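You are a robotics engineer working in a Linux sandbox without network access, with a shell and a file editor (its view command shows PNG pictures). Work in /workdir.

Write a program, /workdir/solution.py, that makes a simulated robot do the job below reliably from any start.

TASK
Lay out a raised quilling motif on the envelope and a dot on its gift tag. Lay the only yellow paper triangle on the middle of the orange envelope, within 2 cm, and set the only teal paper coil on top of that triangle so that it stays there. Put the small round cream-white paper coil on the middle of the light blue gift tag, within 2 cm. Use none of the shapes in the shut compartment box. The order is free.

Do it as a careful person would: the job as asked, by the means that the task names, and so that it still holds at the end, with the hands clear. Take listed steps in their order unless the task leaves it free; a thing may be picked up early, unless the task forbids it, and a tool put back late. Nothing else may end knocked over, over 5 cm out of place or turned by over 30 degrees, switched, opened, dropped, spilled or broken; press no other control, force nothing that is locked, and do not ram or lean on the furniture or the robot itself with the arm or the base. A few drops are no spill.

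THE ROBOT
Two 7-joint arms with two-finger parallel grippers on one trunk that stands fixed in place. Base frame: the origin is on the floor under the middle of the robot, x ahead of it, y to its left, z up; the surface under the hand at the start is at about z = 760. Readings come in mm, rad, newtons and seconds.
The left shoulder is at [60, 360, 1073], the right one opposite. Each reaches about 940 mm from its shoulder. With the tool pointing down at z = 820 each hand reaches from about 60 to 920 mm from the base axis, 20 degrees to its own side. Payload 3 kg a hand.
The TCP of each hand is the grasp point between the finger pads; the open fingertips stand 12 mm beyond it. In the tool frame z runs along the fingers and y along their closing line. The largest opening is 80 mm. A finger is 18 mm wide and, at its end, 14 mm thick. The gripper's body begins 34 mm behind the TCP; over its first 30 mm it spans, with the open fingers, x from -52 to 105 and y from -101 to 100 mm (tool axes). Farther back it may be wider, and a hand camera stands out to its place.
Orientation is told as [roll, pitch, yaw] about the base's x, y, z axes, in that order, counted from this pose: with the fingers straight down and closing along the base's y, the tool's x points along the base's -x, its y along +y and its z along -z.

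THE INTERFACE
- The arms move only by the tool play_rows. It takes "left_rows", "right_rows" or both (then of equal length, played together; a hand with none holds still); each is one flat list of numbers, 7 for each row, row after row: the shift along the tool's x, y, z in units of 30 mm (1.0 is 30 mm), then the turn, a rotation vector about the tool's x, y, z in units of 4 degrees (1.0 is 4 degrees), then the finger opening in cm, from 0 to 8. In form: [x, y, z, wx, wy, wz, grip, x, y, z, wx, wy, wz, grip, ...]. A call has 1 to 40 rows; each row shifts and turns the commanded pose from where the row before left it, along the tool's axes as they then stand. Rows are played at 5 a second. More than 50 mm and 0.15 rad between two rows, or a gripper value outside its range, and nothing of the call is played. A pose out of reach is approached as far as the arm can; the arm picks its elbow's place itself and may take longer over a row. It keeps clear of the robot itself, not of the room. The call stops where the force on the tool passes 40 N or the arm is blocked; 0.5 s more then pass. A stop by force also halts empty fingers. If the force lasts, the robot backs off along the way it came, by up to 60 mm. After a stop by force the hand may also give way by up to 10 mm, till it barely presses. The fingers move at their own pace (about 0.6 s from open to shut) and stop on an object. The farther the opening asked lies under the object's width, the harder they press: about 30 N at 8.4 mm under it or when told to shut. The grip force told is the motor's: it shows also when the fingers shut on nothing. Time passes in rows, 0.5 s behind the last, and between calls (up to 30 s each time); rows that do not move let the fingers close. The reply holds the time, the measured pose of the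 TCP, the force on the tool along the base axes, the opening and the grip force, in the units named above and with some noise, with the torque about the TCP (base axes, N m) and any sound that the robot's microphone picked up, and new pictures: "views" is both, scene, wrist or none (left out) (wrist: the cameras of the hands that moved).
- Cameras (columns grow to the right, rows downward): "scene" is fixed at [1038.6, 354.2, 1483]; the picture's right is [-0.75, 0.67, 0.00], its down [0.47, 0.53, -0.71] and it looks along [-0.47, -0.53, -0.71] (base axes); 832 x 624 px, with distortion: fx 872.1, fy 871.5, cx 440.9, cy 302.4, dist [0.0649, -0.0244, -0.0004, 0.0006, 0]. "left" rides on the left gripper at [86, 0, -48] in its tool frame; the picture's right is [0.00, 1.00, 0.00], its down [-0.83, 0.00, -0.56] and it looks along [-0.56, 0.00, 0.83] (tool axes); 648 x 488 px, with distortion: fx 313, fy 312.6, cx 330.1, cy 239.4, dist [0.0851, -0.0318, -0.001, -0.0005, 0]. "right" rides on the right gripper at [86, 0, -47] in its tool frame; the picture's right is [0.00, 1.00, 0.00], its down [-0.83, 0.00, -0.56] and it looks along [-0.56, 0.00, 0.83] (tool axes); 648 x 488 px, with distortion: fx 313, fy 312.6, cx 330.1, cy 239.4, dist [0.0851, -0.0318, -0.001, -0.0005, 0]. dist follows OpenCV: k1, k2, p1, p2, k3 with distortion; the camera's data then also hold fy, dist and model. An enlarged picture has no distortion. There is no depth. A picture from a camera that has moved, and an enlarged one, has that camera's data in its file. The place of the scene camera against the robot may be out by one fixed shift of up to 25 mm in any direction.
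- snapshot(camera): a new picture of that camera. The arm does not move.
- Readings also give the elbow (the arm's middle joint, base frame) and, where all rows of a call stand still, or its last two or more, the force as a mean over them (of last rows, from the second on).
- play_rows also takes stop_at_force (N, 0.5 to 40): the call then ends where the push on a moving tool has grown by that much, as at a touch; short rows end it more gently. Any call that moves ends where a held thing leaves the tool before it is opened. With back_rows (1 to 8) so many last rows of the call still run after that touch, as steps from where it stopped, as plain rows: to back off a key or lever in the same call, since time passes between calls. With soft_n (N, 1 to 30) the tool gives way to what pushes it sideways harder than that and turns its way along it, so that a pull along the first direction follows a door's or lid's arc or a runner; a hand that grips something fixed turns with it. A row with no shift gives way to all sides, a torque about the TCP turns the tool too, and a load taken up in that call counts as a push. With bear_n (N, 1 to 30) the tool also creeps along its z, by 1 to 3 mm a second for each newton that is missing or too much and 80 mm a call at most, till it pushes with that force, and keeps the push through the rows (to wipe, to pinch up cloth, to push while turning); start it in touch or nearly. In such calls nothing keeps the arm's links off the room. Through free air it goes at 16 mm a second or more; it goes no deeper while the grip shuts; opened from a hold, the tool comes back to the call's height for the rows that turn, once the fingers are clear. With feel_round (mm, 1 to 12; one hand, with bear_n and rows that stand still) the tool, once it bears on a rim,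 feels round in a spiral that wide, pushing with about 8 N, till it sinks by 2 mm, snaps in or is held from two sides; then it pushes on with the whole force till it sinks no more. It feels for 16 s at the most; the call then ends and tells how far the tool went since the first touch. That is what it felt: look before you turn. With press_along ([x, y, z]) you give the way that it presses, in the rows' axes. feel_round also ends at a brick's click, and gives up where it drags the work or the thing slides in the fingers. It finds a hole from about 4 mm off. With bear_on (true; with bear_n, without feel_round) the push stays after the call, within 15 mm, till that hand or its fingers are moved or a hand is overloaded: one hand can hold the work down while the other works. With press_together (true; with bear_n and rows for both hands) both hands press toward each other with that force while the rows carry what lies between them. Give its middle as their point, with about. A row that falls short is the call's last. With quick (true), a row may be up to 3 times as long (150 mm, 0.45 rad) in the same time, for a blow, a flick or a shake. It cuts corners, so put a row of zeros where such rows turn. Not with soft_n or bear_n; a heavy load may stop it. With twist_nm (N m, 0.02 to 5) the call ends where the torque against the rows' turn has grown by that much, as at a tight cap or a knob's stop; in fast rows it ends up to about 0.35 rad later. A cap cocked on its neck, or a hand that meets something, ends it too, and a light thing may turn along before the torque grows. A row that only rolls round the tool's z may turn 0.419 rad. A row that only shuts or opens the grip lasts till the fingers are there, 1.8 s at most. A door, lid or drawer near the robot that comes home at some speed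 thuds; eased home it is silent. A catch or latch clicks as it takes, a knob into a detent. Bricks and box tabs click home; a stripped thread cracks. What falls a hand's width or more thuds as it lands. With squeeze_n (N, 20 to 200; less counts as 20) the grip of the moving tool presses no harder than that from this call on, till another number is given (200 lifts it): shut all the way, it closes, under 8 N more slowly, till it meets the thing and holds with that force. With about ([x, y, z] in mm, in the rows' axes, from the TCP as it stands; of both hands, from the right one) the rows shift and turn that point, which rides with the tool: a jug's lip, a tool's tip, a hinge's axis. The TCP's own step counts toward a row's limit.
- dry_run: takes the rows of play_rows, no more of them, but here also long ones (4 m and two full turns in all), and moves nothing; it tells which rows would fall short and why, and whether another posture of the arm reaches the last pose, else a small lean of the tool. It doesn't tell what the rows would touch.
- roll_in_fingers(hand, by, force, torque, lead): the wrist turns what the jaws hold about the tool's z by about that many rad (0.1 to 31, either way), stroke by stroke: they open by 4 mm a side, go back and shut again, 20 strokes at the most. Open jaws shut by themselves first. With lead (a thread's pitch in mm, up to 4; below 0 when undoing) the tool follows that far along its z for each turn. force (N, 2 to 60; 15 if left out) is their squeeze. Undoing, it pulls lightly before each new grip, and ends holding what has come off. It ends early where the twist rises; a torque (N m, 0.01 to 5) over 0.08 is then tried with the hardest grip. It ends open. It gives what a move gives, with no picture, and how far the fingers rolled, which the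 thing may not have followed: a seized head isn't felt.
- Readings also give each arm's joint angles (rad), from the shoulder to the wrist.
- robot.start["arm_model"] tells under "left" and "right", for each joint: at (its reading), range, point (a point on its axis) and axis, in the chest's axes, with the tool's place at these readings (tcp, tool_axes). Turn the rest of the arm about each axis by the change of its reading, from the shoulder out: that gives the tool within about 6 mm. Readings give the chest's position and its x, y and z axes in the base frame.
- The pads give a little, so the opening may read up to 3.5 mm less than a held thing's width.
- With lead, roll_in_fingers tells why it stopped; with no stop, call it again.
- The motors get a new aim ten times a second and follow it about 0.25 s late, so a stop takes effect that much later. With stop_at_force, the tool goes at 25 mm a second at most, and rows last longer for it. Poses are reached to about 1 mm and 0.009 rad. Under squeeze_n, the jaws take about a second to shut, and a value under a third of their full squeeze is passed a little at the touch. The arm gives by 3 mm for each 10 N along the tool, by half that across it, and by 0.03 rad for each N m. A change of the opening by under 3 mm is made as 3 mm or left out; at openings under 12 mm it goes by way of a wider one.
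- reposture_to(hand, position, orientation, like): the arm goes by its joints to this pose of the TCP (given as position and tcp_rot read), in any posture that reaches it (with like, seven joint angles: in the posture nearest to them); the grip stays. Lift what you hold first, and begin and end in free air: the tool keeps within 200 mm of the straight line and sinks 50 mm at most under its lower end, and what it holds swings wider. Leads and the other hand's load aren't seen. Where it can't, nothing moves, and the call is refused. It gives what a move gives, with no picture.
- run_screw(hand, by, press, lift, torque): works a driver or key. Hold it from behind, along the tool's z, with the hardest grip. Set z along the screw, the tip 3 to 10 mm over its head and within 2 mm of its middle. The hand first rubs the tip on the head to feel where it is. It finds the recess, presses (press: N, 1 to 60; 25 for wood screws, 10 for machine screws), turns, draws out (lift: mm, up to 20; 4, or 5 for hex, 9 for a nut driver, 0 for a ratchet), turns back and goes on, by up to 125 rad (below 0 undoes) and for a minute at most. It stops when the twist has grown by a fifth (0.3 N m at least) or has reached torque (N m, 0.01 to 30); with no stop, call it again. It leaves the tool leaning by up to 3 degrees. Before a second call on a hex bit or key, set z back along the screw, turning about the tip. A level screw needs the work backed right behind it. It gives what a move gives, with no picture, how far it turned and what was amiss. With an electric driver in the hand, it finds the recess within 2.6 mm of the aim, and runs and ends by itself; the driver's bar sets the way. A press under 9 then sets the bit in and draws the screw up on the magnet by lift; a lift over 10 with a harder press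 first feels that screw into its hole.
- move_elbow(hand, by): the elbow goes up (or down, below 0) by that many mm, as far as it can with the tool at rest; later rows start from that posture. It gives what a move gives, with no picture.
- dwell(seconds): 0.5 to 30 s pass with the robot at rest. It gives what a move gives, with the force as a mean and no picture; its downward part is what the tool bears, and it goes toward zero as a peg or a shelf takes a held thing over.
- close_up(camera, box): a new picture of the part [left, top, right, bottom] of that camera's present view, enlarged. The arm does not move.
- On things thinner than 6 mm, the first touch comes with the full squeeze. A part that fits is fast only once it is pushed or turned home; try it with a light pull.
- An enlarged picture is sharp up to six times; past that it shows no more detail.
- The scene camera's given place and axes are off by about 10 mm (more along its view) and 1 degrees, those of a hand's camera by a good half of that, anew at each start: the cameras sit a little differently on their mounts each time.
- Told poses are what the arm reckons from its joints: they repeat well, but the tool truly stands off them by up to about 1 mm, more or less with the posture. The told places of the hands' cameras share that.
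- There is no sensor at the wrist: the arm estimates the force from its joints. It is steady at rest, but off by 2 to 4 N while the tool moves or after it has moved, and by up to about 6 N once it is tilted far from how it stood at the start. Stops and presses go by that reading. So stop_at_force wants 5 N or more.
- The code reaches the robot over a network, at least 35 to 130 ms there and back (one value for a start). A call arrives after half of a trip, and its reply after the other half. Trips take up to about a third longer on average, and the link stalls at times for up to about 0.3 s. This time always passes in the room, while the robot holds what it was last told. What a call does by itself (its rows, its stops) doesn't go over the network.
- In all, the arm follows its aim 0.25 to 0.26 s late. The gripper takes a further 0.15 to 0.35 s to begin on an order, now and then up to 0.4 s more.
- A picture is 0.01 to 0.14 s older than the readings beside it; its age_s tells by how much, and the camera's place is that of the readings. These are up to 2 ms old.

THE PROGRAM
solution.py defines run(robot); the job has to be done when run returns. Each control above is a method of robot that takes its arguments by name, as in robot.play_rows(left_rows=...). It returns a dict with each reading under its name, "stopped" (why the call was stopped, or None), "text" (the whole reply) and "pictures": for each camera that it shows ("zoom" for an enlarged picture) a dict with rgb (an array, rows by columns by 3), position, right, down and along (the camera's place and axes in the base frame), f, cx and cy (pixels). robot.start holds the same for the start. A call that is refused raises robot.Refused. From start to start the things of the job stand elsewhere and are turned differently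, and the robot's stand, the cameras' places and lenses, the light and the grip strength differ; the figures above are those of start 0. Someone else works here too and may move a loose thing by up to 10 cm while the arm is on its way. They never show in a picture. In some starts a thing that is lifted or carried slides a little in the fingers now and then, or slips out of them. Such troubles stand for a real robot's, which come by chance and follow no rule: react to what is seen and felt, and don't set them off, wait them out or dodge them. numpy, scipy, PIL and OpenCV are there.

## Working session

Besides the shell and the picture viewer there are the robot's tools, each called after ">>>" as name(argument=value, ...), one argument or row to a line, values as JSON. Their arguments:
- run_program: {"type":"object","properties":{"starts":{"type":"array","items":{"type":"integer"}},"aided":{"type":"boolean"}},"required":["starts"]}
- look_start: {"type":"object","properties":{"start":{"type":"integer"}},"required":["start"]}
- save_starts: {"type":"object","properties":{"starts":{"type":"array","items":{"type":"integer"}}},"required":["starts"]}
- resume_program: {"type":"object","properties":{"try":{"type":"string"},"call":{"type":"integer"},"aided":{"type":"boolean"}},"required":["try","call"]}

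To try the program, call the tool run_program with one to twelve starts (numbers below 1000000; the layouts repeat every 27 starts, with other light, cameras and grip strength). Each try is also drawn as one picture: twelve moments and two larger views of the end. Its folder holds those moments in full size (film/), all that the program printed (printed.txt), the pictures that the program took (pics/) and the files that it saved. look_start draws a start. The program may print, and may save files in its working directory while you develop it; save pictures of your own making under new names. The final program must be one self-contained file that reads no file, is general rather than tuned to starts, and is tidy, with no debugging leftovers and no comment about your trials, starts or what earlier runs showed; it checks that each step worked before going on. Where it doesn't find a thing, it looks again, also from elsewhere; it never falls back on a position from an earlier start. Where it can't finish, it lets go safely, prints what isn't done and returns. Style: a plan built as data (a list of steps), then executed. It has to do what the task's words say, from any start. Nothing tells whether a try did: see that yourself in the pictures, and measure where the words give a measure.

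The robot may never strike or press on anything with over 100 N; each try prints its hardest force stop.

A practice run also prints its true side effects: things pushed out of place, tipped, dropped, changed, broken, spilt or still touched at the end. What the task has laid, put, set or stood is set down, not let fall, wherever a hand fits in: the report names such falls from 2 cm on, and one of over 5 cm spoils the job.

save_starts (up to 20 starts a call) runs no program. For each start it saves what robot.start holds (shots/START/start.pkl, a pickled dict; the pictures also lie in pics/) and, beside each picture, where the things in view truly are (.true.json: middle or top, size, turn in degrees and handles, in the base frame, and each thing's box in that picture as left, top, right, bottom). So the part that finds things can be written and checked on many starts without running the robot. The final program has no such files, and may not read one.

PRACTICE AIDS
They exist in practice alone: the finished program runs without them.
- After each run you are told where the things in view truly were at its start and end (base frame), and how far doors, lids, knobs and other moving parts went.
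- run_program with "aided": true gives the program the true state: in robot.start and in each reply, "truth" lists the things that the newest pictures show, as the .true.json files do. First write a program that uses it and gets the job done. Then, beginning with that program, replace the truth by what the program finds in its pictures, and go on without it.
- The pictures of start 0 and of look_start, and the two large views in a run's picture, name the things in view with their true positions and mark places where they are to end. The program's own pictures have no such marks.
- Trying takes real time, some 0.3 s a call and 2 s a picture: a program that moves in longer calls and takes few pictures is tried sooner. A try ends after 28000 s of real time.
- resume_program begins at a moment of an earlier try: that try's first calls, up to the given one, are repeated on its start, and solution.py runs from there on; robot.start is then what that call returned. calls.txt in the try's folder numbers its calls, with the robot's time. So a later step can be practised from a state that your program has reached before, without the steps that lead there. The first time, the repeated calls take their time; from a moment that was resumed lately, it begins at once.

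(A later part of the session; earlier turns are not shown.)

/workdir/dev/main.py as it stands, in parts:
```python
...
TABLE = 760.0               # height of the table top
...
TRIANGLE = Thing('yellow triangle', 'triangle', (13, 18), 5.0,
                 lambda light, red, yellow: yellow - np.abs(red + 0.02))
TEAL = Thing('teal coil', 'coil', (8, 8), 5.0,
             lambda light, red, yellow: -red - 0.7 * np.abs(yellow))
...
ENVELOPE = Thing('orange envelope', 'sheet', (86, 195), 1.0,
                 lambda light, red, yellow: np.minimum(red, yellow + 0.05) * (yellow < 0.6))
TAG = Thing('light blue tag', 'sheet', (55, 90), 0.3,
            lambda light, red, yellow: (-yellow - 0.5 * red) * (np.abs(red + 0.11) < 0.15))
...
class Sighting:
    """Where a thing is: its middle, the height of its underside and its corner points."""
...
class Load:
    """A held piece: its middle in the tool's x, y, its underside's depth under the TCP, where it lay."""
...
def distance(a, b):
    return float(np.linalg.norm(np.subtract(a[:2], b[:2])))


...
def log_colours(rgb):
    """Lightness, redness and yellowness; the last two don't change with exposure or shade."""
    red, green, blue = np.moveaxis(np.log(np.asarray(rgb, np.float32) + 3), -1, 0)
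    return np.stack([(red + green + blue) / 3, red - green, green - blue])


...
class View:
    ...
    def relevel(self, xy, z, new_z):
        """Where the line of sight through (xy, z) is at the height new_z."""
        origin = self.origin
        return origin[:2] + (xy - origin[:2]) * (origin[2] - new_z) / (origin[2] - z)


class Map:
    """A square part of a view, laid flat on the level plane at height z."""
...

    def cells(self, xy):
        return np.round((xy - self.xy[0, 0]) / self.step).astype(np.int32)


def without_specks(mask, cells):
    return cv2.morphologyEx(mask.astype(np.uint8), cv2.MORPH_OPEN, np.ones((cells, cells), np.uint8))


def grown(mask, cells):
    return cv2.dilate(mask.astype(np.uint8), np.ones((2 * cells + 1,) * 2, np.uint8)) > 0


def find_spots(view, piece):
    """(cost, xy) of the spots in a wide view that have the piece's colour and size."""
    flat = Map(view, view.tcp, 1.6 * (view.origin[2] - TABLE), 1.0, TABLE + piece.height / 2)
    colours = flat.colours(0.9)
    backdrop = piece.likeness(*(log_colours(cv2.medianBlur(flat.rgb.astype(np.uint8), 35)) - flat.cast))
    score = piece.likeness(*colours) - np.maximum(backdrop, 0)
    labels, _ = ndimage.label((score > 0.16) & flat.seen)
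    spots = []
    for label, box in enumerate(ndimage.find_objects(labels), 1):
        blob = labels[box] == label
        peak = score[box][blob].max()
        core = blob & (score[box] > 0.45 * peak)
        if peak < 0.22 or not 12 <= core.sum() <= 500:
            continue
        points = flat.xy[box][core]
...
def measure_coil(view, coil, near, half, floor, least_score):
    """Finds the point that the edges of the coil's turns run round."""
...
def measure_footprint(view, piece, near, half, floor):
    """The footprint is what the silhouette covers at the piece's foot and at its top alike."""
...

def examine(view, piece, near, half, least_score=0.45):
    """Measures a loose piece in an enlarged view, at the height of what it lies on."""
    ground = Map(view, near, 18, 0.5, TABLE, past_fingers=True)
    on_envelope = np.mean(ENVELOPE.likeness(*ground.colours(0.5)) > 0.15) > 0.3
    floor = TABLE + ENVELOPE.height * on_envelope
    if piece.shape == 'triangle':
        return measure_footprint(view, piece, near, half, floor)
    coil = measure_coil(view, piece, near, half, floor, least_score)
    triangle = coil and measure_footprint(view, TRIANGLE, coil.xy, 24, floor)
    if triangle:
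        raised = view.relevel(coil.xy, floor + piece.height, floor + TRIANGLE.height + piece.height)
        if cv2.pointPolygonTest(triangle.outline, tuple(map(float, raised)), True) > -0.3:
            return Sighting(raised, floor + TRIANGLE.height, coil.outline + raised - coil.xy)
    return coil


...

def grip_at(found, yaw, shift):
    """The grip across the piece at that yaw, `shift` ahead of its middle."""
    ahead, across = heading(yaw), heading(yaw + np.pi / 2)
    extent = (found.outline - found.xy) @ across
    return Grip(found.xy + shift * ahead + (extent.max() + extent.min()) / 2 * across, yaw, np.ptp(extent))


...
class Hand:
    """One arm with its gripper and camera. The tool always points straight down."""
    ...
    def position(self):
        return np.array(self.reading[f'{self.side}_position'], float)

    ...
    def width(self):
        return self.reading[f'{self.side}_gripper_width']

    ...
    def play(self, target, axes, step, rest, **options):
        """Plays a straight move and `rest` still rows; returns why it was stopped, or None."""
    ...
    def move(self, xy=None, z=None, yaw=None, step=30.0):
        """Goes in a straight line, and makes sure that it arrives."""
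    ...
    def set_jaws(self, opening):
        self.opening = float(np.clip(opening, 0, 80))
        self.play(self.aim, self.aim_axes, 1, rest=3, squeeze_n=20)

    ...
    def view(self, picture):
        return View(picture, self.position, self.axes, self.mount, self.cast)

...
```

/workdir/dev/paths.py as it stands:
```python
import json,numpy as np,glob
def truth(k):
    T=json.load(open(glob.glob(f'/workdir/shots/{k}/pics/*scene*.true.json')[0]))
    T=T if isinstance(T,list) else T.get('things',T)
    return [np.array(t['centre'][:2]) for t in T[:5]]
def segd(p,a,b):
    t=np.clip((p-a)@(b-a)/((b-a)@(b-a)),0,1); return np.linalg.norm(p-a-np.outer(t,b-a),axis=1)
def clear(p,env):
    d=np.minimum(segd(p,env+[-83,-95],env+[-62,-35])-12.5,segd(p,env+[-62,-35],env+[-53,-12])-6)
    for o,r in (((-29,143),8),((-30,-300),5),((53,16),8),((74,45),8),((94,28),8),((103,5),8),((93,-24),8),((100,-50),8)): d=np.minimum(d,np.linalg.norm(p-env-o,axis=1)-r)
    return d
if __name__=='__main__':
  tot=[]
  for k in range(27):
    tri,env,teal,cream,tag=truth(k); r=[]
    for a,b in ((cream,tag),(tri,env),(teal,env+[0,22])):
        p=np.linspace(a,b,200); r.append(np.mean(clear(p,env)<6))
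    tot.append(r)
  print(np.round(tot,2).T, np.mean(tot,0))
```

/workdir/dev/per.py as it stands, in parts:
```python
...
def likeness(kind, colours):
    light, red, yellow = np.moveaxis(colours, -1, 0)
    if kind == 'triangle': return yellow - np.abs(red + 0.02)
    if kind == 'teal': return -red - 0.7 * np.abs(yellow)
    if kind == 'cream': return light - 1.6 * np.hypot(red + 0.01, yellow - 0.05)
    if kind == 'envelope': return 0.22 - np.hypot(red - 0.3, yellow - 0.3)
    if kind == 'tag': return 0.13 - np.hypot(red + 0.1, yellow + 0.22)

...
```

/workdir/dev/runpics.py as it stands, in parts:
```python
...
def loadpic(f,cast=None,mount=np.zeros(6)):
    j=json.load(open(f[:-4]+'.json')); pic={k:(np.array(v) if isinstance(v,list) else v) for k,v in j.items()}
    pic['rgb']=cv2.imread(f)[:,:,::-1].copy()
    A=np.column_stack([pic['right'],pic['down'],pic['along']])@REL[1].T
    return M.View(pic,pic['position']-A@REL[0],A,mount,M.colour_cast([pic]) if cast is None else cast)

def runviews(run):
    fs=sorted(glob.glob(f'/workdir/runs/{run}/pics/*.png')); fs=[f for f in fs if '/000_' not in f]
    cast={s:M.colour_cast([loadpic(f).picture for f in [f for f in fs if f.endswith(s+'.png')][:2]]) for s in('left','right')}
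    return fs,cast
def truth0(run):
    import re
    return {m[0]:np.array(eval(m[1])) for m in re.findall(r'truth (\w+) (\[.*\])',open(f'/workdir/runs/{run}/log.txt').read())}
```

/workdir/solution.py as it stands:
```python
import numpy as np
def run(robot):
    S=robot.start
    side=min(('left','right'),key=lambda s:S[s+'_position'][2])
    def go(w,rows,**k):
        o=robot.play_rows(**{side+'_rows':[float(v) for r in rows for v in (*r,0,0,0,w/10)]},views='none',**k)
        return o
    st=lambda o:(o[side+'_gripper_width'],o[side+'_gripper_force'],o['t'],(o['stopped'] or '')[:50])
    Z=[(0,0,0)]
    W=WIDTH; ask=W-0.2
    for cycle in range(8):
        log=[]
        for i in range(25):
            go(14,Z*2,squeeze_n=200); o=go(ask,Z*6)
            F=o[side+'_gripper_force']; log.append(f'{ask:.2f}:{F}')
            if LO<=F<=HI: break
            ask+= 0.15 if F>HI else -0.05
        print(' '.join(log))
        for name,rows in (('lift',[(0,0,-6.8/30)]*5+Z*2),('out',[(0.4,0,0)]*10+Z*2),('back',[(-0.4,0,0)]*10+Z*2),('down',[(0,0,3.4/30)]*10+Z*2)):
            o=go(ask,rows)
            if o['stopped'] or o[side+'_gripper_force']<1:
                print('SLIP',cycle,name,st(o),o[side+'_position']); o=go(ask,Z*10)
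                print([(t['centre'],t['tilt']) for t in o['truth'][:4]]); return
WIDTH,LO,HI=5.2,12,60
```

```bash
cd /workdir && cat > dev/bench2.py <<'E'

def run(robot):
    S=robot.start
    side=min(('left','right'),key=lambda s:S[s+'_position'][2])
    h=Hand(robot,side); h.opening=20.; z0=h.position[2]; home=h.position[:2].copy()
    h.set_jaws(20)
    def coil():
        return min((t for t in h.reading['truth'] if t['name']=='quilled coil'),key=lambda t:distance(t['centre'],h.position))
    held=0
    for cycle in range(CYCLES):
        c=coil(); h.set_jaws(20); h.move(z=z0+12,step=6); h.move(np.array(c['centre'][:2]),z0+12,0.0); h.move(z=z0,step=3)
        h.set_jaws(5); F=h.reading[side+'_gripper_force']; h.load=Load(TEAL,0,0,0); t0=h.reading['t']
        try:
            h.move(z=z0+H,step=8); h.move(home+[-130,0],step=15); h.move(home,step=15); h.move(z=z0,step=4); h.load=None
            held+=h.reading['t']-t0
        except Setback as e:
            held+=h.reading['t']-t0; p=h.position; h.set_jaws(5); c=coil()
            print('SLIP cycle',cycle,'F',F,'held %.0f'%held,np.round(p),c['centre'],'tilt',c['tilt'])
            if c['tilt']>20 and c['tilt']<160 or distance(c['centre'],p)>100: break
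            h.move(z=z0+20)
    print('held %.0f s'%held); h.set_jaws(20); h.move(z=830)
E
(cat dev/main.py dev/bench2.py; echo 'H,CYCLES=9,12') > solution.py
```

```text
(no output)
```

>>> resume_program(
  try="015_start135",
  call=33,
  aided=true,
)

```text
start 135: the program ran to its end; ended at 268 s after 111 calls; force stops 0; side effects: none; picture: runs/024_start135/film.png
truly, at the start (base frame, mm): quilled triangle middle [614.0, 137.0, 762.0], turned -5.0 degrees; gift envelope middle [750.0, 0.0, 760.0], turned -91.0 degrees; quilled coil middle [641.0, 157.0, 762.0], turned -110.0 degrees; quilled coil middle [570.0, -100.0, 762.0], turned -90.0 degrees; gift tag middle [803.0, -181.0, 760.0], turned 131.0 degrees; quilled triangle middle [721.0, 143.0, 762.0], turned -90.0 degrees; orange envelope end middle [751.0, 74.0, 760.0], turned to 0.1 degrees (shut 0.0, open 70.0); craft glue nozzle middle [693.0, -22.0, 772.0], turned -20.0 degrees; craft glue bottle middle [678.0, -65.0, 772.0], turned -20.0 degrees; craft glue tip cap middle [720.0, -300.0, 767.0], turned -90.0 degrees; tweezer leg middle [714.0, 394.0, 765.0], turned to -0.0 degrees (shut 0.0, open 6.0); quilled triangle middle [823.0, 46.0, 762.0], turned -90.0 degrees; quilled triangle middle [803.0, 16.0, 762.0], turned -90.0 degrees; craft tweezers middle [720.0, 394.0, 765.0], turned -78.0 degrees; orange envelope flap middle [749.0, -84.0, 760.0], turned to -0.0 degrees (shut 0.0, open 178.0); quilled triangle middle [844.0, 28.0, 762.0], turned -90.0 degrees
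truly, at the end (base frame, mm): quilled triangle middle [614.0, 137.0, 762.0], turned -5.0 degrees; gift envelope middle [750.0, 0.0, 760.0], turned -91.0 degrees; quilled coil middle [640.0, 157.0, 762.0], turned -28.0 degrees; quilled coil middle [570.0, -100.0, 762.0], turned -90.0 degrees; gift tag middle [803.0, -181.0, 760.0], turned 131.0 degrees; quilled triangle middle [721.0, 143.0, 762.0], turned -90.0 degrees; orange envelope end middle [751.0, 74.0, 760.0], turned to 0.1 degrees (shut 0.0, open 70.0); craft glue nozzle middle [693.0, -22.0, 772.0], turned -20.0 degrees; quilled triangle middle [823.0, 46.0, 762.0], turned -90.0 degrees; quilled triangle middle [803.0, 16.0, 762.0], turned -90.0 degrees; craft glue bottle middle [678.0, -65.0, 772.0], turned -20.0 degrees; quilled triangle middle [844.0, 28.0, 762.0], turned -90.0 degrees; orange envelope end middle [749.0, -74.0, 761.0], turned to -0.6 degrees (shut 0.0, open 70.0); quilled triangle middle [853.0, 5.0, 762.0], turned -90.0 degrees; orange envelope flap middle [749.0, -84.0, 760.0], turned to -0.0 degrees (shut 0.0, open 178.0); quilled triangle middle [843.0, -24.0, 762.0], turned -90.0 degrees
truly, parts that move: orange envelope end turns from 0 (shut) to 70 (open) degrees: 0.1 at the start, 0.1 to 0.1 on the way, 0.1 at the end; tweezer leg turns from 0 (shut) to 6 (open) degrees: -0 at the start, -0 to -0 on the way, -0 at the end; orange envelope flap turns from 0 (shut) to 178 (open) degrees: -0 at the start, -0 to -0 on the way, -0 at the end; orange envelope end turns from 0 (shut) to 70 (open) degrees: 0.1 at the start, 0.1 to 0.1 on the way, 0.1 at the end; orange envelope end turns from 0 (shut) to 70 (open) degrees: -0.6 at the start, -0.6 to -0.6 on the way, -0.6 at the end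; green envelope end turns from 0 (shut) to 70 (open) degrees: 0.1 at the start, 0.1 to 0.1 on the way, 0.1 at the end
SLIP cycle 0 F 28.4 held 4 [511. 156. 783.] [510.0, 157.0, 762.0] tilt 0
held 95 s
```

```bash
cd /workdir && python3 - <<'E'
s=open('dev/bench2.py').read()
s=s.replace("            if c['tilt']>20 and c['tilt']<160 or distance(c['centre'],p)>100: break\n            h.move(z=z0+20)\n","            break\n")
s=s.replace("    h.set_jaws(20)\n","    h.set_jaws(20); rng=np.random.default_rng(); robot.dwell(seconds=0.5+3*rng.random()); off=rng.normal(0,0.7,2)\n",1)
s=s.replace("np.array(c['centre'][:2]),z0+12","np.array(c['centre'][:2])+off,z0+12")
open('dev/bench2.py','w').write(s)
E
(cat dev/main.py dev/bench2.py; echo 'H,CYCLES=9,5') > solution.py
```

```text
(no output)
```

>>> resume_program(
  try="015_start135",
  call=33,
  aided=true,
)

```text
start 135: the program ran to its end; ended at 131 s after 38 calls; force stops 0; side effects: none; picture: runs/025_start135/film.png
truly, at the start (base frame, mm): quilled triangle middle [614.0, 137.0, 762.0], turned -5.0 degrees; gift envelope middle [750.0, 0.0, 760.0], turned -91.0 degrees; quilled coil middle [641.0, 157.0, 762.0], turned -110.0 degrees; quilled coil middle [570.0, -100.0, 762.0], turned -90.0 degrees; gift tag middle [803.0, -181.0, 760.0], turned 131.0 degrees; quilled triangle middle [721.0, 143.0, 762.0], turned -90.0 degrees; orange envelope end middle [751.0, 74.0, 760.0], turned to 0.1 degrees (shut 0.0, open 70.0); craft glue nozzle middle [693.0, -22.0, 772.0], turned -20.0 degrees; craft glue bottle middle [678.0, -65.0, 772.0], turned -20.0 degrees; craft glue tip cap middle [720.0, -300.0, 767.0], turned -90.0 degrees; tweezer leg middle [714.0, 394.0, 765.0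], turned to -0.0 degrees (shut 0.0, open 6.0); quilled triangle middle [823.0, 46.0, 762.0], turned -90.0 degrees; quilled triangle middle [803.0, 16.0, 762.0], turned -90.0 degrees; craft tweezers middle [720.0, 394.0, 765.0], turned -78.0 degrees; orange envelope flap middle [749.0, -84.0, 760.0], turned to -0.0 degrees (shut 0.0, open 178.0); quilled triangle middle [844.0, 28.0, 762.0], turned -90.0 degrees
truly, at the end (base frame, mm): quilled triangle middle [614.0, 137.0, 762.0], turned -5.0 degrees; gift envelope middle [750.0, 0.0, 760.0], turned -91.0 degrees; quilled coil middle [640.0, 156.0, 762.0], turned -109.0 degrees; quilled coil middle [570.0, -100.0, 762.0], turned -90.0 degrees; gift tag middle [803.0, -181.0, 760.0], turned 131.0 degrees; quilled triangle middle [721.0, 143.0, 762.0], turned -90.0 degrees; orange envelope end middle [751.0, 74.0, 760.0], turned to 0.1 degrees (shut 0.0, open 70.0); craft glue nozzle middle [693.0, -22.0, 772.0], turned -20.0 degrees; quilled triangle middle [823.0, 46.0, 762.0], turned -90.0 degrees; quilled triangle middle [803.0, 16.0, 762.0], turned -90.0 degrees; craft glue bottle middle [678.0, -65.0, 772.0], turned -20.0 degrees; quilled triangle middle [844.0, 28.0, 762.0], turned -90.0 degrees; orange envelope end middle [749.0, -74.0, 761.0], turned to -0.6 degrees (shut 0.0, open 70.0); quilled triangle middle [853.0, 5.0, 762.0], turned -90.0 degrees; orange envelope flap middle [749.0, -84.0, 760.0], turned to -0.0 degrees (shut 0.0, open 178.0); quilled triangle middle [843.0, -24.0, 762.0], turned -90.0 degrees
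truly, parts that move: orange envelope end turns from 0 (shut) to 70 (open) degrees: 0.1 at the start, 0.1 to 0.1 on the way, 0.1 at the end; tweezer leg turns from 0 (shut) to 6 (open) degrees: -0 at the start, -0 to -0 on the way, -0 at the end; orange envelope flap turns from 0 (shut) to 178 (open) degrees: -0 at the start, -0 to -0 on the way, -0 at the end; orange envelope end turns from 0 (shut) to 70 (open) degrees: 0.1 at the start, 0.1 to 0.1 on the way, 0.1 at the end; orange envelope end turns from 0 (shut) to 70 (open) degrees: -0.6 at the start, -0.6 to -0.6 on the way, -0.6 at the end; green envelope end turns from 0 (shut) to 70 (open) degrees: 0.1 at the start, 0.1 to 0.1 on the way, 0.1 at the end
SLIP cycle 3 F 0.1 held 26 [640. 156. 778.] [640.0, 156.0, 762.0] tilt 0
held 26 s
```

>>> resume_program(
  try="015_start135",
  call=33,
  aided=true,
)

```text
start 135: the program ran to its end; ended at 153 s after 49 calls; force stops 0; side effects: none; picture: runs/026_start135/film.png
truly, at the start (base frame, mm): quilled triangle middle [614.0, 137.0, 762.0], turned -5.0 degrees; gift envelope middle [750.0, 0.0, 760.0], turned -91.0 degrees; quilled coil middle [641.0, 157.0, 762.0], turned -110.0 degrees; quilled coil middle [570.0, -100.0, 762.0], turned -90.0 degrees; gift tag middle [803.0, -181.0, 760.0], turned 131.0 degrees; quilled triangle middle [721.0, 143.0, 762.0], turned -90.0 degrees; orange envelope end middle [751.0, 74.0, 760.0], turned to 0.1 degrees (shut 0.0, open 70.0); craft glue nozzle middle [693.0, -22.0, 772.0], turned -20.0 degrees; craft glue bottle middle [678.0, -65.0, 772.0], turned -20.0 degrees; craft glue tip cap middle [720.0, -300.0, 767.0], turned -90.0 degrees; tweezer leg middle [714.0, 394.0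, 765.0], turned to -0.0 degrees (shut 0.0, open 6.0); quilled triangle middle [823.0, 46.0, 762.0], turned -90.0 degrees; quilled triangle middle [803.0, 16.0, 762.0], turned -90.0 degrees; craft tweezers middle [720.0, 394.0, 765.0], turned -78.0 degrees; orange envelope flap middle [749.0, -84.0, 760.0], turned to -0.0 degrees (shut 0.0, open 178.0); quilled triangle middle [844.0, 28.0, 762.0], turned -90.0 degrees
truly, at the end (base frame, mm): quilled triangle middle [614.0, 137.0, 762.0], turned -5.0 degrees; gift envelope middle [750.0, 0.0, 760.0], turned -91.0 degrees; quilled coil middle [640.0, 156.0, 762.0], turned -109.0 degrees; quilled coil middle [570.0, -100.0, 762.0], turned -90.0 degrees; gift tag middle [803.0, -181.0, 760.0], turned 131.0 degrees; quilled triangle middle [721.0, 143.0, 762.0], turned -90.0 degrees; orange envelope end middle [751.0, 74.0, 760.0], turned to 0.1 degrees (shut 0.0, open 70.0); craft glue nozzle middle [693.0, -22.0, 772.0], turned -20.0 degrees; quilled triangle middle [823.0, 46.0, 762.0], turned -90.0 degrees; quilled triangle middle [803.0, 16.0, 762.0], turned -90.0 degrees; craft glue bottle middle [678.0, -65.0, 772.0], turned -20.0 degrees; quilled triangle middle [844.0, 28.0, 762.0], turned -90.0 degrees; orange envelope end middle [749.0, -74.0, 761.0], turned to -0.6 degrees (shut 0.0, open 70.0); quilled triangle middle [853.0, 5.0, 762.0], turned -90.0 degrees; orange envelope flap middle [749.0, -84.0, 760.0], turned to -0.0 degrees (shut 0.0, open 178.0); quilled triangle middle [843.0, -24.0, 762.0], turned -90.0 degrees
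truly, parts that move: orange envelope end turns from 0 (shut) to 70 (open) degrees: 0.1 at the start, 0.1 to 0.1 on the way, 0.1 at the end; tweezer leg turns from 0 (shut) to 6 (open) degrees: -0 at the start, -0 to -0 on the way, -0 at the end; orange envelope flap turns from 0 (shut) to 178 (open) degrees: -0 at the start, -0 to -0 on the way, -0 at the end; orange envelope end turns from 0 (shut) to 70 (open) degrees: 0.1 at the start, 0.1 to 0.1 on the way, 0.1 at the end; orange envelope end turns from 0 (shut) to 70 (open) degrees: -0.6 at the start, -0.6 to -0.6 on the way, -0.6 at the end; green envelope end turns from 0 (shut) to 70 (open) degrees: 0.1 at the start, 0.1 to 0.1 on the way, 0.1 at the end
held 42 s
```

>>> resume_program(
  try="015_start135",
  call=33,
  aided=true,
)

```text
start 135: the program ran to its end; ended at 115 s after 30 calls; force stops 0; side effects: none; picture: runs/027_start135/film.png
truly, at the start (base frame, mm): quilled triangle middle [614.0, 137.0, 762.0], turned -5.0 degrees; gift envelope middle [750.0, 0.0, 760.0], turned -91.0 degrees; quilled coil middle [641.0, 157.0, 762.0], turned -110.0 degrees; quilled coil middle [570.0, -100.0, 762.0], turned -90.0 degrees; gift tag middle [803.0, -181.0, 760.0], turned 131.0 degrees; quilled triangle middle [721.0, 143.0, 762.0], turned -90.0 degrees; orange envelope end middle [751.0, 74.0, 760.0], turned to 0.1 degrees (shut 0.0, open 70.0); craft glue nozzle middle [693.0, -22.0, 772.0], turned -20.0 degrees; craft glue bottle middle [678.0, -65.0, 772.0], turned -20.0 degrees; craft glue tip cap middle [720.0, -300.0, 767.0], turned -90.0 degrees; tweezer leg middle [714.0, 394.0, 765.0], turned to -0.0 degrees (shut 0.0, open 6.0); quilled triangle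 middle [823.0, 46.0, 762.0], turned -90.0 degrees; quilled triangle middle [803.0, 16.0, 762.0], turned -90.0 degrees; craft tweezers middle [720.0, 394.0, 765.0], turned -78.0 degrees; orange envelope flap middle [749.0, -84.0, 760.0], turned to -0.0 degrees (shut 0.0, open 178.0); quilled triangle middle [844.0, 28.0, 762.0], turned -90.0 degrees
truly, at the end (base frame, mm): quilled triangle middle [614.0, 137.0, 762.0], turned -5.0 degrees; gift envelope middle [750.0, 0.0, 760.0], turned -91.0 degrees; quilled coil middle [494.0, 165.0, 762.0], turned 82.0 degrees; quilled coil middle [570.0, -100.0, 762.0], turned -90.0 degrees; gift tag middle [803.0, -181.0, 760.0], turned 131.0 degrees; quilled triangle middle [721.0, 143.0, 762.0], turned -90.0 degrees; orange envelope end middle [751.0, 74.0, 760.0], turned to 0.1 degrees (shut 0.0, open 70.0); craft glue nozzle middle [693.0, -22.0, 772.0], turned -20.0 degrees; craft glue bottle middle [678.0, -65.0, 772.0], turned -20.0 degrees; quilled triangle middle [803.0, 16.0, 762.0], turned -90.0 degrees; quilled triangle middle [823.0, 46.0, 762.0], turned -90.0 degrees; orange envelope end middle [749.0, -74.0, 761.0], turned to -0.6 degrees (shut 0.0, open 70.0); orange envelope flap middle [749.0, -84.0, 760.0], turned to -0.0 degrees (shut 0.0, open 178.0); quilled triangle middle [844.0, 28.0, 762.0], turned -90.0 degrees; quilled triangle middle [853.0, 5.0, 762.0], turned -90.0 degrees; green envelope end middle [696.0, -579.0, 760.0], turned to 0.1 degrees (shut 0.0, open 70.0)
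truly, parts that move: orange envelope end turns from 0 (shut) to 70 (open) degrees: 0.1 at the start, 0.1 to 0.1 on the way, 0.1 at the end; tweezer leg turns from 0 (shut) to 6 (open) degrees: -0 at the start, -0 to -0 on the way, -0 at the end; orange envelope flap turns from 0 (shut) to 178 (open) degrees: -0 at the start, -0 to -0 on the way, -0 at the end; orange envelope end turns from 0 (shut) to 70 (open) degrees: 0.1 at the start, 0.1 to 0.1 on the way, 0.1 at the end; orange envelope end turns from 0 (shut) to 70 (open) degrees: -0.6 at the start, -0.6 to -0.6 on the way, -0.6 at the end; green envelope end turns from 0 (shut) to 70 (open) degrees: 0.1 at the start, 0.1 to 0.1 on the way, 0.1 at the end
SLIP cycle 2 F 28.6 held 20 [529. 156. 783.] [494.0, 165.0, 762.0] tilt 0
held 20 s
```

```bash
cd /workdir && cat > dev/bench3.py <<'E'

def run(robot):
    S=robot.start
    side=min(('left','right'),key=lambda s:S[s+'_position'][2])
    h=Hand(robot,side); h.opening=20.; z0=h.position[2]; home=h.position[:2].copy()
    h.holds=lambda: h.reading[side+'_gripper_force']>0.8
    def jaws(w,rest=6):
        h.opening=w; h.play(h.aim,h.aim_axes,1,rest=rest,squeeze_n=200)
    jaws(20)
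    def coil():
        return min((t for t in h.reading['truth'] if t['name']=='quilled coil'),key=lambda t:distance(t['centre'],h.position))
    held=0; ask=7.6; Fs=[]; n=0
    for cycle in range(CYCLES):
        c=coil(); jaws(16,1)
        if distance(c['centre'],h.position)>1.5:
            h.move(z=z0+12,step=6); h.move(np.array(c['centre'][:2]),z0+12,0.0); h.move(z=z0,step=3)
        for i in range(25):
            if i: jaws(14,1)
            jaws(ask); F=h.reading[side+'_gripper_force']; n+=1
            if LO<=F<=HI: break
            ask+=0.1 if F>HI else -0.05
        Fs.append(F)
        h.load=Load(TEAL,0,0,0); t0=h.reading['t']
        try:
            h.move(z=z0+H,step=8); h.move(home+[-130,0],step=15); h.move(home,step=15); h.move(z=z0,step=4); h.load=None
            held+=h.reading['t']-t0
        except Setback as e:
            held+=h.reading['t']-t0; p=h.position; st=h.reading['stopped']; jaws(ask); c=coil()
            print('SLIP cycle',cycle,'F',F,'held %.0f'%held,np.round(p),c['centre'],'tilt',c['tilt'],st)
            if c['tilt']>20 or distance(c['centre'],p)>100: break
            h.move(z=z0+20)
    print('held %.0f s'%held,'tries',n,Fs); jaws(20); h.move(z=830)
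E
(cat dev/main.py dev/bench3.py; echo 'H,CYCLES,LO,HI=34,30,2.5,14') > solution.py
```

```text
(no output)
```

>>> resume_program(
  try="015_start135",
  call=33,
  aided=true,
)

```text
start 135: the program ran to its end; ended at 511 s after 242 calls; force stops 0; side effects: none; picture: runs/028_start135/film.png
truly, at the start (base frame, mm): quilled triangle middle [614.0, 137.0, 762.0], turned -5.0 degrees; gift envelope middle [750.0, 0.0, 760.0], turned -91.0 degrees; quilled coil middle [641.0, 157.0, 762.0], turned -110.0 degrees; quilled coil middle [570.0, -100.0, 762.0], turned -90.0 degrees; gift tag middle [803.0, -181.0, 760.0], turned 131.0 degrees; quilled triangle middle [721.0, 143.0, 762.0], turned -90.0 degrees; orange envelope end middle [751.0, 74.0, 760.0], turned to 0.1 degrees (shut 0.0, open 70.0); craft glue nozzle middle [693.0, -22.0, 772.0], turned -20.0 degrees; craft glue bottle middle [678.0, -65.0, 772.0], turned -20.0 degrees; craft glue tip cap middle [720.0, -300.0, 767.0], turned -90.0 degrees; tweezer leg middle [714.0, 394.0, 765.0], turned to -0.0 degrees (shut 0.0, open 6.0); quilled triangle middle [823.0, 46.0, 762.0], turned -90.0 degrees; quilled triangle middle [803.0, 16.0, 762.0], turned -90.0 degrees; craft tweezers middle [720.0, 394.0, 765.0], turned -78.0 degrees; orange envelope flap middle [749.0, -84.0, 760.0], turned to -0.0 degrees (shut 0.0, open 178.0); quilled triangle middle [844.0, 28.0, 762.0], turned -90.0 degrees
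truly, at the end (base frame, mm): quilled triangle middle [614.0, 137.0, 762.0], turned -5.0 degrees; gift envelope middle [750.0, 0.0, 760.0], turned -91.0 degrees; quilled coil middle [540.0, 157.0, 762.0], turned -100.0 degrees; quilled coil middle [570.0, -100.0, 762.0], turned -90.0 degrees; gift tag middle [803.0, -181.0, 760.0], turned 131.0 degrees; quilled triangle middle [721.0, 143.0, 762.0], turned -90.0 degrees; orange envelope end middle [751.0, 74.0, 760.0], turned to 0.1 degrees (shut 0.0, open 70.0); craft glue nozzle middle [693.0, -22.0, 772.0], turned -20.0 degrees; quilled triangle middle [823.0, 46.0, 762.0], turned -90.0 degrees; quilled triangle middle [803.0, 16.0, 762.0], turned -90.0 degrees; craft glue bottle middle [678.0, -65.0, 772.0], turned -20.0 degrees; quilled triangle middle [844.0, 28.0, 762.0], turned -90.0 degrees; orange envelope end middle [749.0, -74.0, 761.0], turned to -0.6 degrees (shut 0.0, open 70.0); quilled triangle middle [853.0, 5.0, 762.0], turned -90.0 degrees; orange envelope flap middle [749.0, -84.0, 760.0], turned to -0.0 degrees (shut 0.0, open 178.0); quilled triangle middle [843.0, -24.0, 762.0], turned -90.0 degrees
truly, parts that move: orange envelope end turns from 0 (shut) to 70 (open) degrees: 0.1 at the start, 0.1 to 0.1 on the way, 0.1 at the end; tweezer leg turns from 0 (shut) to 6 (open) degrees: -0 at the start, -0 to -0 on the way, -0 at the end; orange envelope flap turns from 0 (shut) to 178 (open) degrees: -0 at the start, -0 to -0 on the way, -0 at the end; orange envelope end turns from 0 (shut) to 70 (open) degrees: 0.1 at the start, 0.1 to 0.1 on the way, 0.1 at the end; orange envelope end turns from 0 (shut) to 70 (open) degrees: -0.6 at the start, -0.6 to -0.6 on the way, -0.6 at the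 end; green envelope end turns from 0 (shut) to 70 (open) degrees: 0.1 at the start, 0.1 to 0.1 on the way, 0.1 at the end
SLIP cycle 4 F 2.5 held 46 [510. 157. 807.] [509.0, 157.0, 762.0] tilt 0 None
SLIP cycle 5 F 0.1 held 48 [510. 157. 807.] [509.0, 157.0, 762.0] tilt 0 None
SLIP cycle 6 F 0.0 held 49 [511. 157. 807.] [509.0, 157.0, 762.0] tilt 0 None
SLIP cycle 9 F 3.4 held 76 [640. 157. 806.] [540.0, 157.0, 762.0] tilt 0 None
held 76 s tries 99 [3.8, 4.1, 4.4, 4.0, 2.5, 0.1, 0.0, 3.1, 2.5, 3.4]
```

```bash
cd /workdir/dev && cat > v9.py <<'E'
from runpics import *
import paths,os
def clutter(view,centre,half,step):
    flat=M.Map(view,centre,half,step,M.TABLE+5)
    colours=flat.colours(step)
    k=int(35/step)*2+1
    back=M.log_colours(cv2.medianBlur(flat.rgb.astype(np.uint8),k))-flat.cast
    l,r,y=colours-back
    on_sheet=M.without_specks(np.maximum(M.ENVELOPE.likeness(*colours),M.TAG.likeness(*colours))>0.12,int(7/step)*2+1)
    odd=(l>0.2)|(l<-0.45)|(np.hypot(r,y)>0.1)
    c=M.without_specks(odd&~M.grown(on_sheet,int(3/step))&flat.seen,2)
    return flat,c,on_sheet
if __name__=='__main__':
    runs=[os.path.basename(d) for d in sorted(glob.glob('../runs/01[134]_*'))][int(sys.argv[1]):][:12]
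    ims=[]
    for run in runs:
        fs,cast=runviews(run); T=truth0(run); f=[f for f in fs if f.endswith('right.png')][1]
        v=loadpic(f,cast['right']); flat,c,sh=clutter(v,T['env'][:2]+[-60,-140],210,1.5)
        im=np.clip(flat.rgb*120/np.median(flat.rgb),0,255).astype(np.uint8)[:,:,::-1].copy(); im[~flat.seen]//=2
        cs,_=cv2.findContours(c,cv2.RETR_LIST,cv2.CHAIN_APPROX_NONE); cv2.drawContours(im,cs,-1,(0,0,255),1)
        ims.append(cv2.resize(im[50:],None,fx=1.25,fy=1.25))
    cv2.imwrite('/tmp/a.png',np.vstack([np.hstack(ims[i:i+4]) for i in range(0,12,4)]))
E
python3 v9.py 0
```

```text
(no output)
```

View /tmp/a.png

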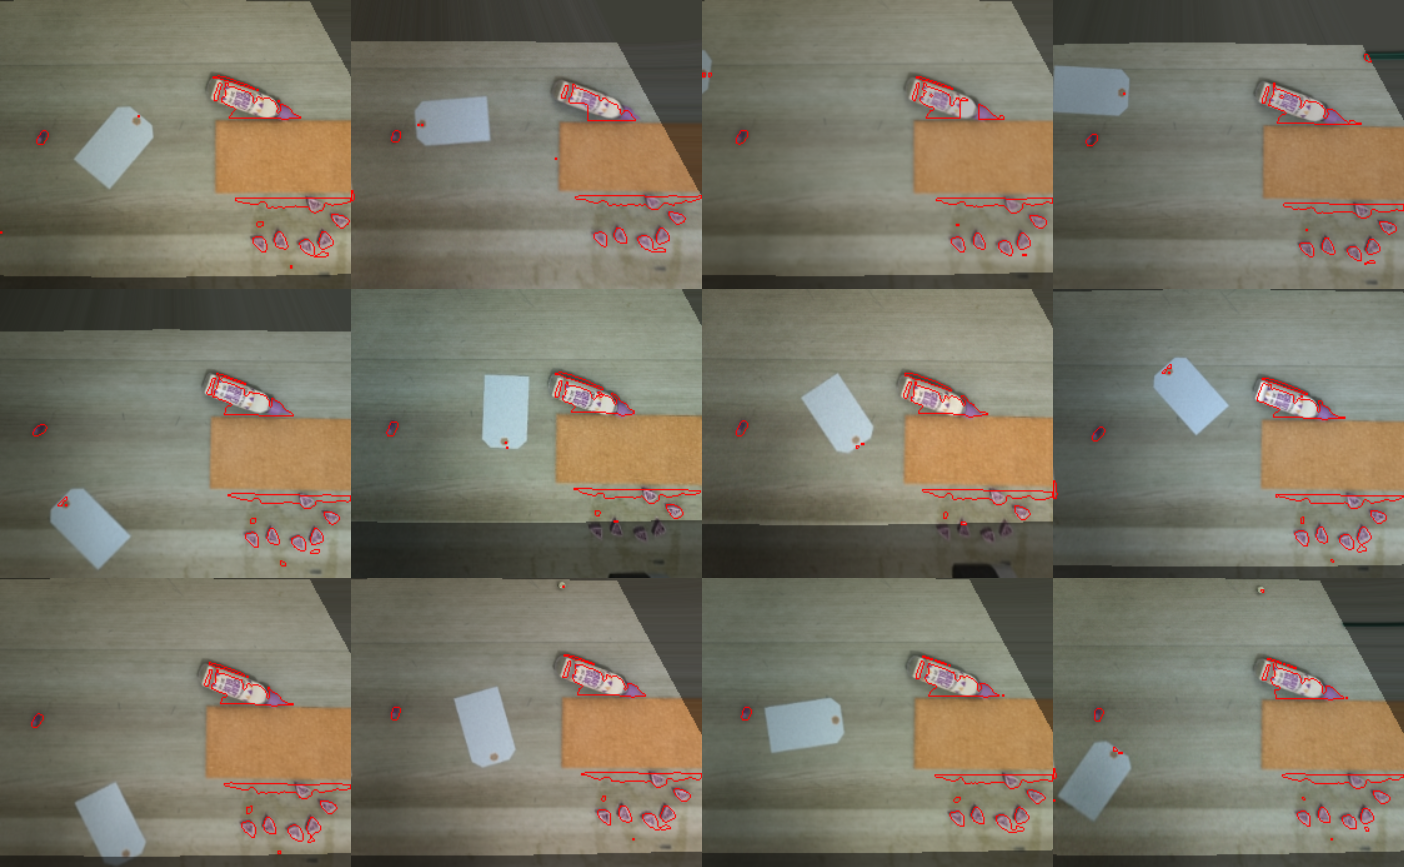

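```bash
cd /workdir && python3 - <<'E'
s=open('dev/main.py').read()
def rep(old,new,n=1):
    global s
    assert s.count(old)==n,(old,s.count(old))
    s=s.replace(old,new)
def between(a,b,new):
    global s
    i=s.index(a); j=s.index(b,i); s=s[:i]+new+s[j:]
rep('''    def cells(self, xy):''','''    def backdrop(self, width):
        """The colours without the things that are small against that width."""
        return log_colours(cv2.medianBlur(self.rgb.astype(np.uint8), int(width / self.step) | 1)) - self.cast

    def cells(self, xy):''')
rep('''    backdrop = piece.likeness(*(log_colours(cv2.medianBlur(flat.rgb.astype(np.uint8), 35)) - flat.cast))
    score = piece.likeness(*colours) - np.maximum(backdrop, 0)
''','''    score = piece.likeness(*colours) - np.maximum(piece.likeness(*flat.backdrop(35)), 0)
''')
between('def examine(','def grip_at(','''def measure(view, piece, near, half, floor, least_score=0.27):
    """Measures a loose piece in an enlarged view, given the height of its underside."""
    if piece.shape == 'triangle':
        return measure_footprint(view, piece, near, half, floor)
    return measure_coil(view, piece, near, half, floor, least_score)


def examine(view, piece, near, half):
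    """Measures a loose piece in a steep, enlarged view, and makes out what it lies on."""
    ground = Map(view, near, 18, 0.5, TABLE, past_fingers=True)
    on_envelope = np.mean(ENVELOPE.likeness(*ground.colours(0.5)) > 0.15) > 0.3
    floor = TABLE + ENVELOPE.height * on_envelope
    found = measure(view, piece, near, half, floor, least_score=0.45)
    triangle = found and piece.shape == 'coil' and measure(view, TRIANGLE, found.xy, 24, floor)
    if triangle:
        raised = view.relevel(found.xy, floor + piece.height, floor + TRIANGLE.height + piece.height)
        if cv2.pointPolygonTest(triangle.outline, tuple(map(float, raised)), True) > -0.3:
            return Sighting(raised, floor + TRIANGLE.height, found.outline + raised - found.xy)
    return found


def free_room(view, centre, half, step, known):
    """Returns a function that tells how far places are from whatever lies on the table.

    Sheets don't count, nor do the `known` (piece, Sighting) pairs; what is out of view does.
    """
    flat = Map(view, centre, half, step, TABLE + 3)
    colours = flat.colours(step)
    light, red, yellow = colours - flat.backdrop(70)
    odd = (light > 0.2) | (light < -0.45) | (np.hypot(red, yellow) > 0.1)
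    harmless = without_specks(np.maximum(ENVELOPE.likeness(*colours), TAG.likeness(*colours)) > 0.12, int(14 / step))
    for piece, found in known:
        silhouette = np.vstack([view.relevel(found.outline, z, TABLE + 3)
                                for z in (found.floor, found.floor + piece.height)])
        cv2.fillConvexPoly(harmless, cv2.convexHull(flat.cells(silhouette)[:, ::-1].copy()), 1)
    clutter = without_specks(odd & ~grown(harmless, 4), int(1.5 / step) + 1) | ~flat.seen
    room = cv2.distanceTransform(1 - clutter, cv2.DIST_L2, 5) * step
    return lambda places: room[tuple(np.clip(flat.cells(places), 0, len(room) - 1).T)]


''')
open('dev/main.py','w').write(s)
E
cd dev && cat > v10.py <<'E'
from runpics import *
import re,os
def calls(run):
    """picture files in call order"""
    fs,cast=runviews(run); L=open(f'/workdir/runs/{run}/log.txt').read().splitlines()
    out=[];i=-1;mount={'left':np.zeros(6),'right':np.zeros(6)};side=None
    for l in L:
        m=re.match(r'\s+#\d+ (snapshot|close_up) (\w+)',l)
        if m: i+=1; side=m[2]
        elif l.startswith('choose_grip'): out.append((fs[i],side,l))
    return out,cast
ims=[]
for run,idx in (('015_start135',(0,1,3,4)),('015_start138',(3,5,6)),('015_start141',(3,4)),('015_start144',(2,)),('015_start145',(-1,)),('014_start131',(2,)),('014_start132',(0,3)),('011_start5',(3,)),('013_start119',(3,)),('013_start111',(2,)),('011_start7',(0,))):
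    C,cast=calls(run)
    for k in idx:
        f,side,l=C[min(k,len(C)-1)]; v=loadpic(f,cast[side]); xy=np.array([float(t) for t in re.search(r'S\(\[(.*?)\]',l)[1].split()])
        room=M.free_room(v,xy,48,0.5,[]); flat=M.Map(v,xy,48,0.5,763.)
        r=room(flat.xy.reshape(-1,2)).reshape(flat.xy.shape[:2])
        im=np.clip(flat.rgb*120/np.median(flat.rgb),0,255).astype(np.uint8)[:,:,::-1].copy()
        cs,_=cv2.findContours((r==0).astype(np.uint8),cv2.RETR_LIST,cv2.CHAIN_APPROX_NONE); cv2.drawContours(im,cs,-1,(0,0,255),1)
        ims.append(im)
while len(ims)%6: ims.append(ims[0]*0)
cv2.imwrite('/tmp/a.png',np.vstack([np.hstack(ims[i:i+6]) for i in range(0,len(ims),6)]))
E
python3 v10.py
```

```text
(no output)
```

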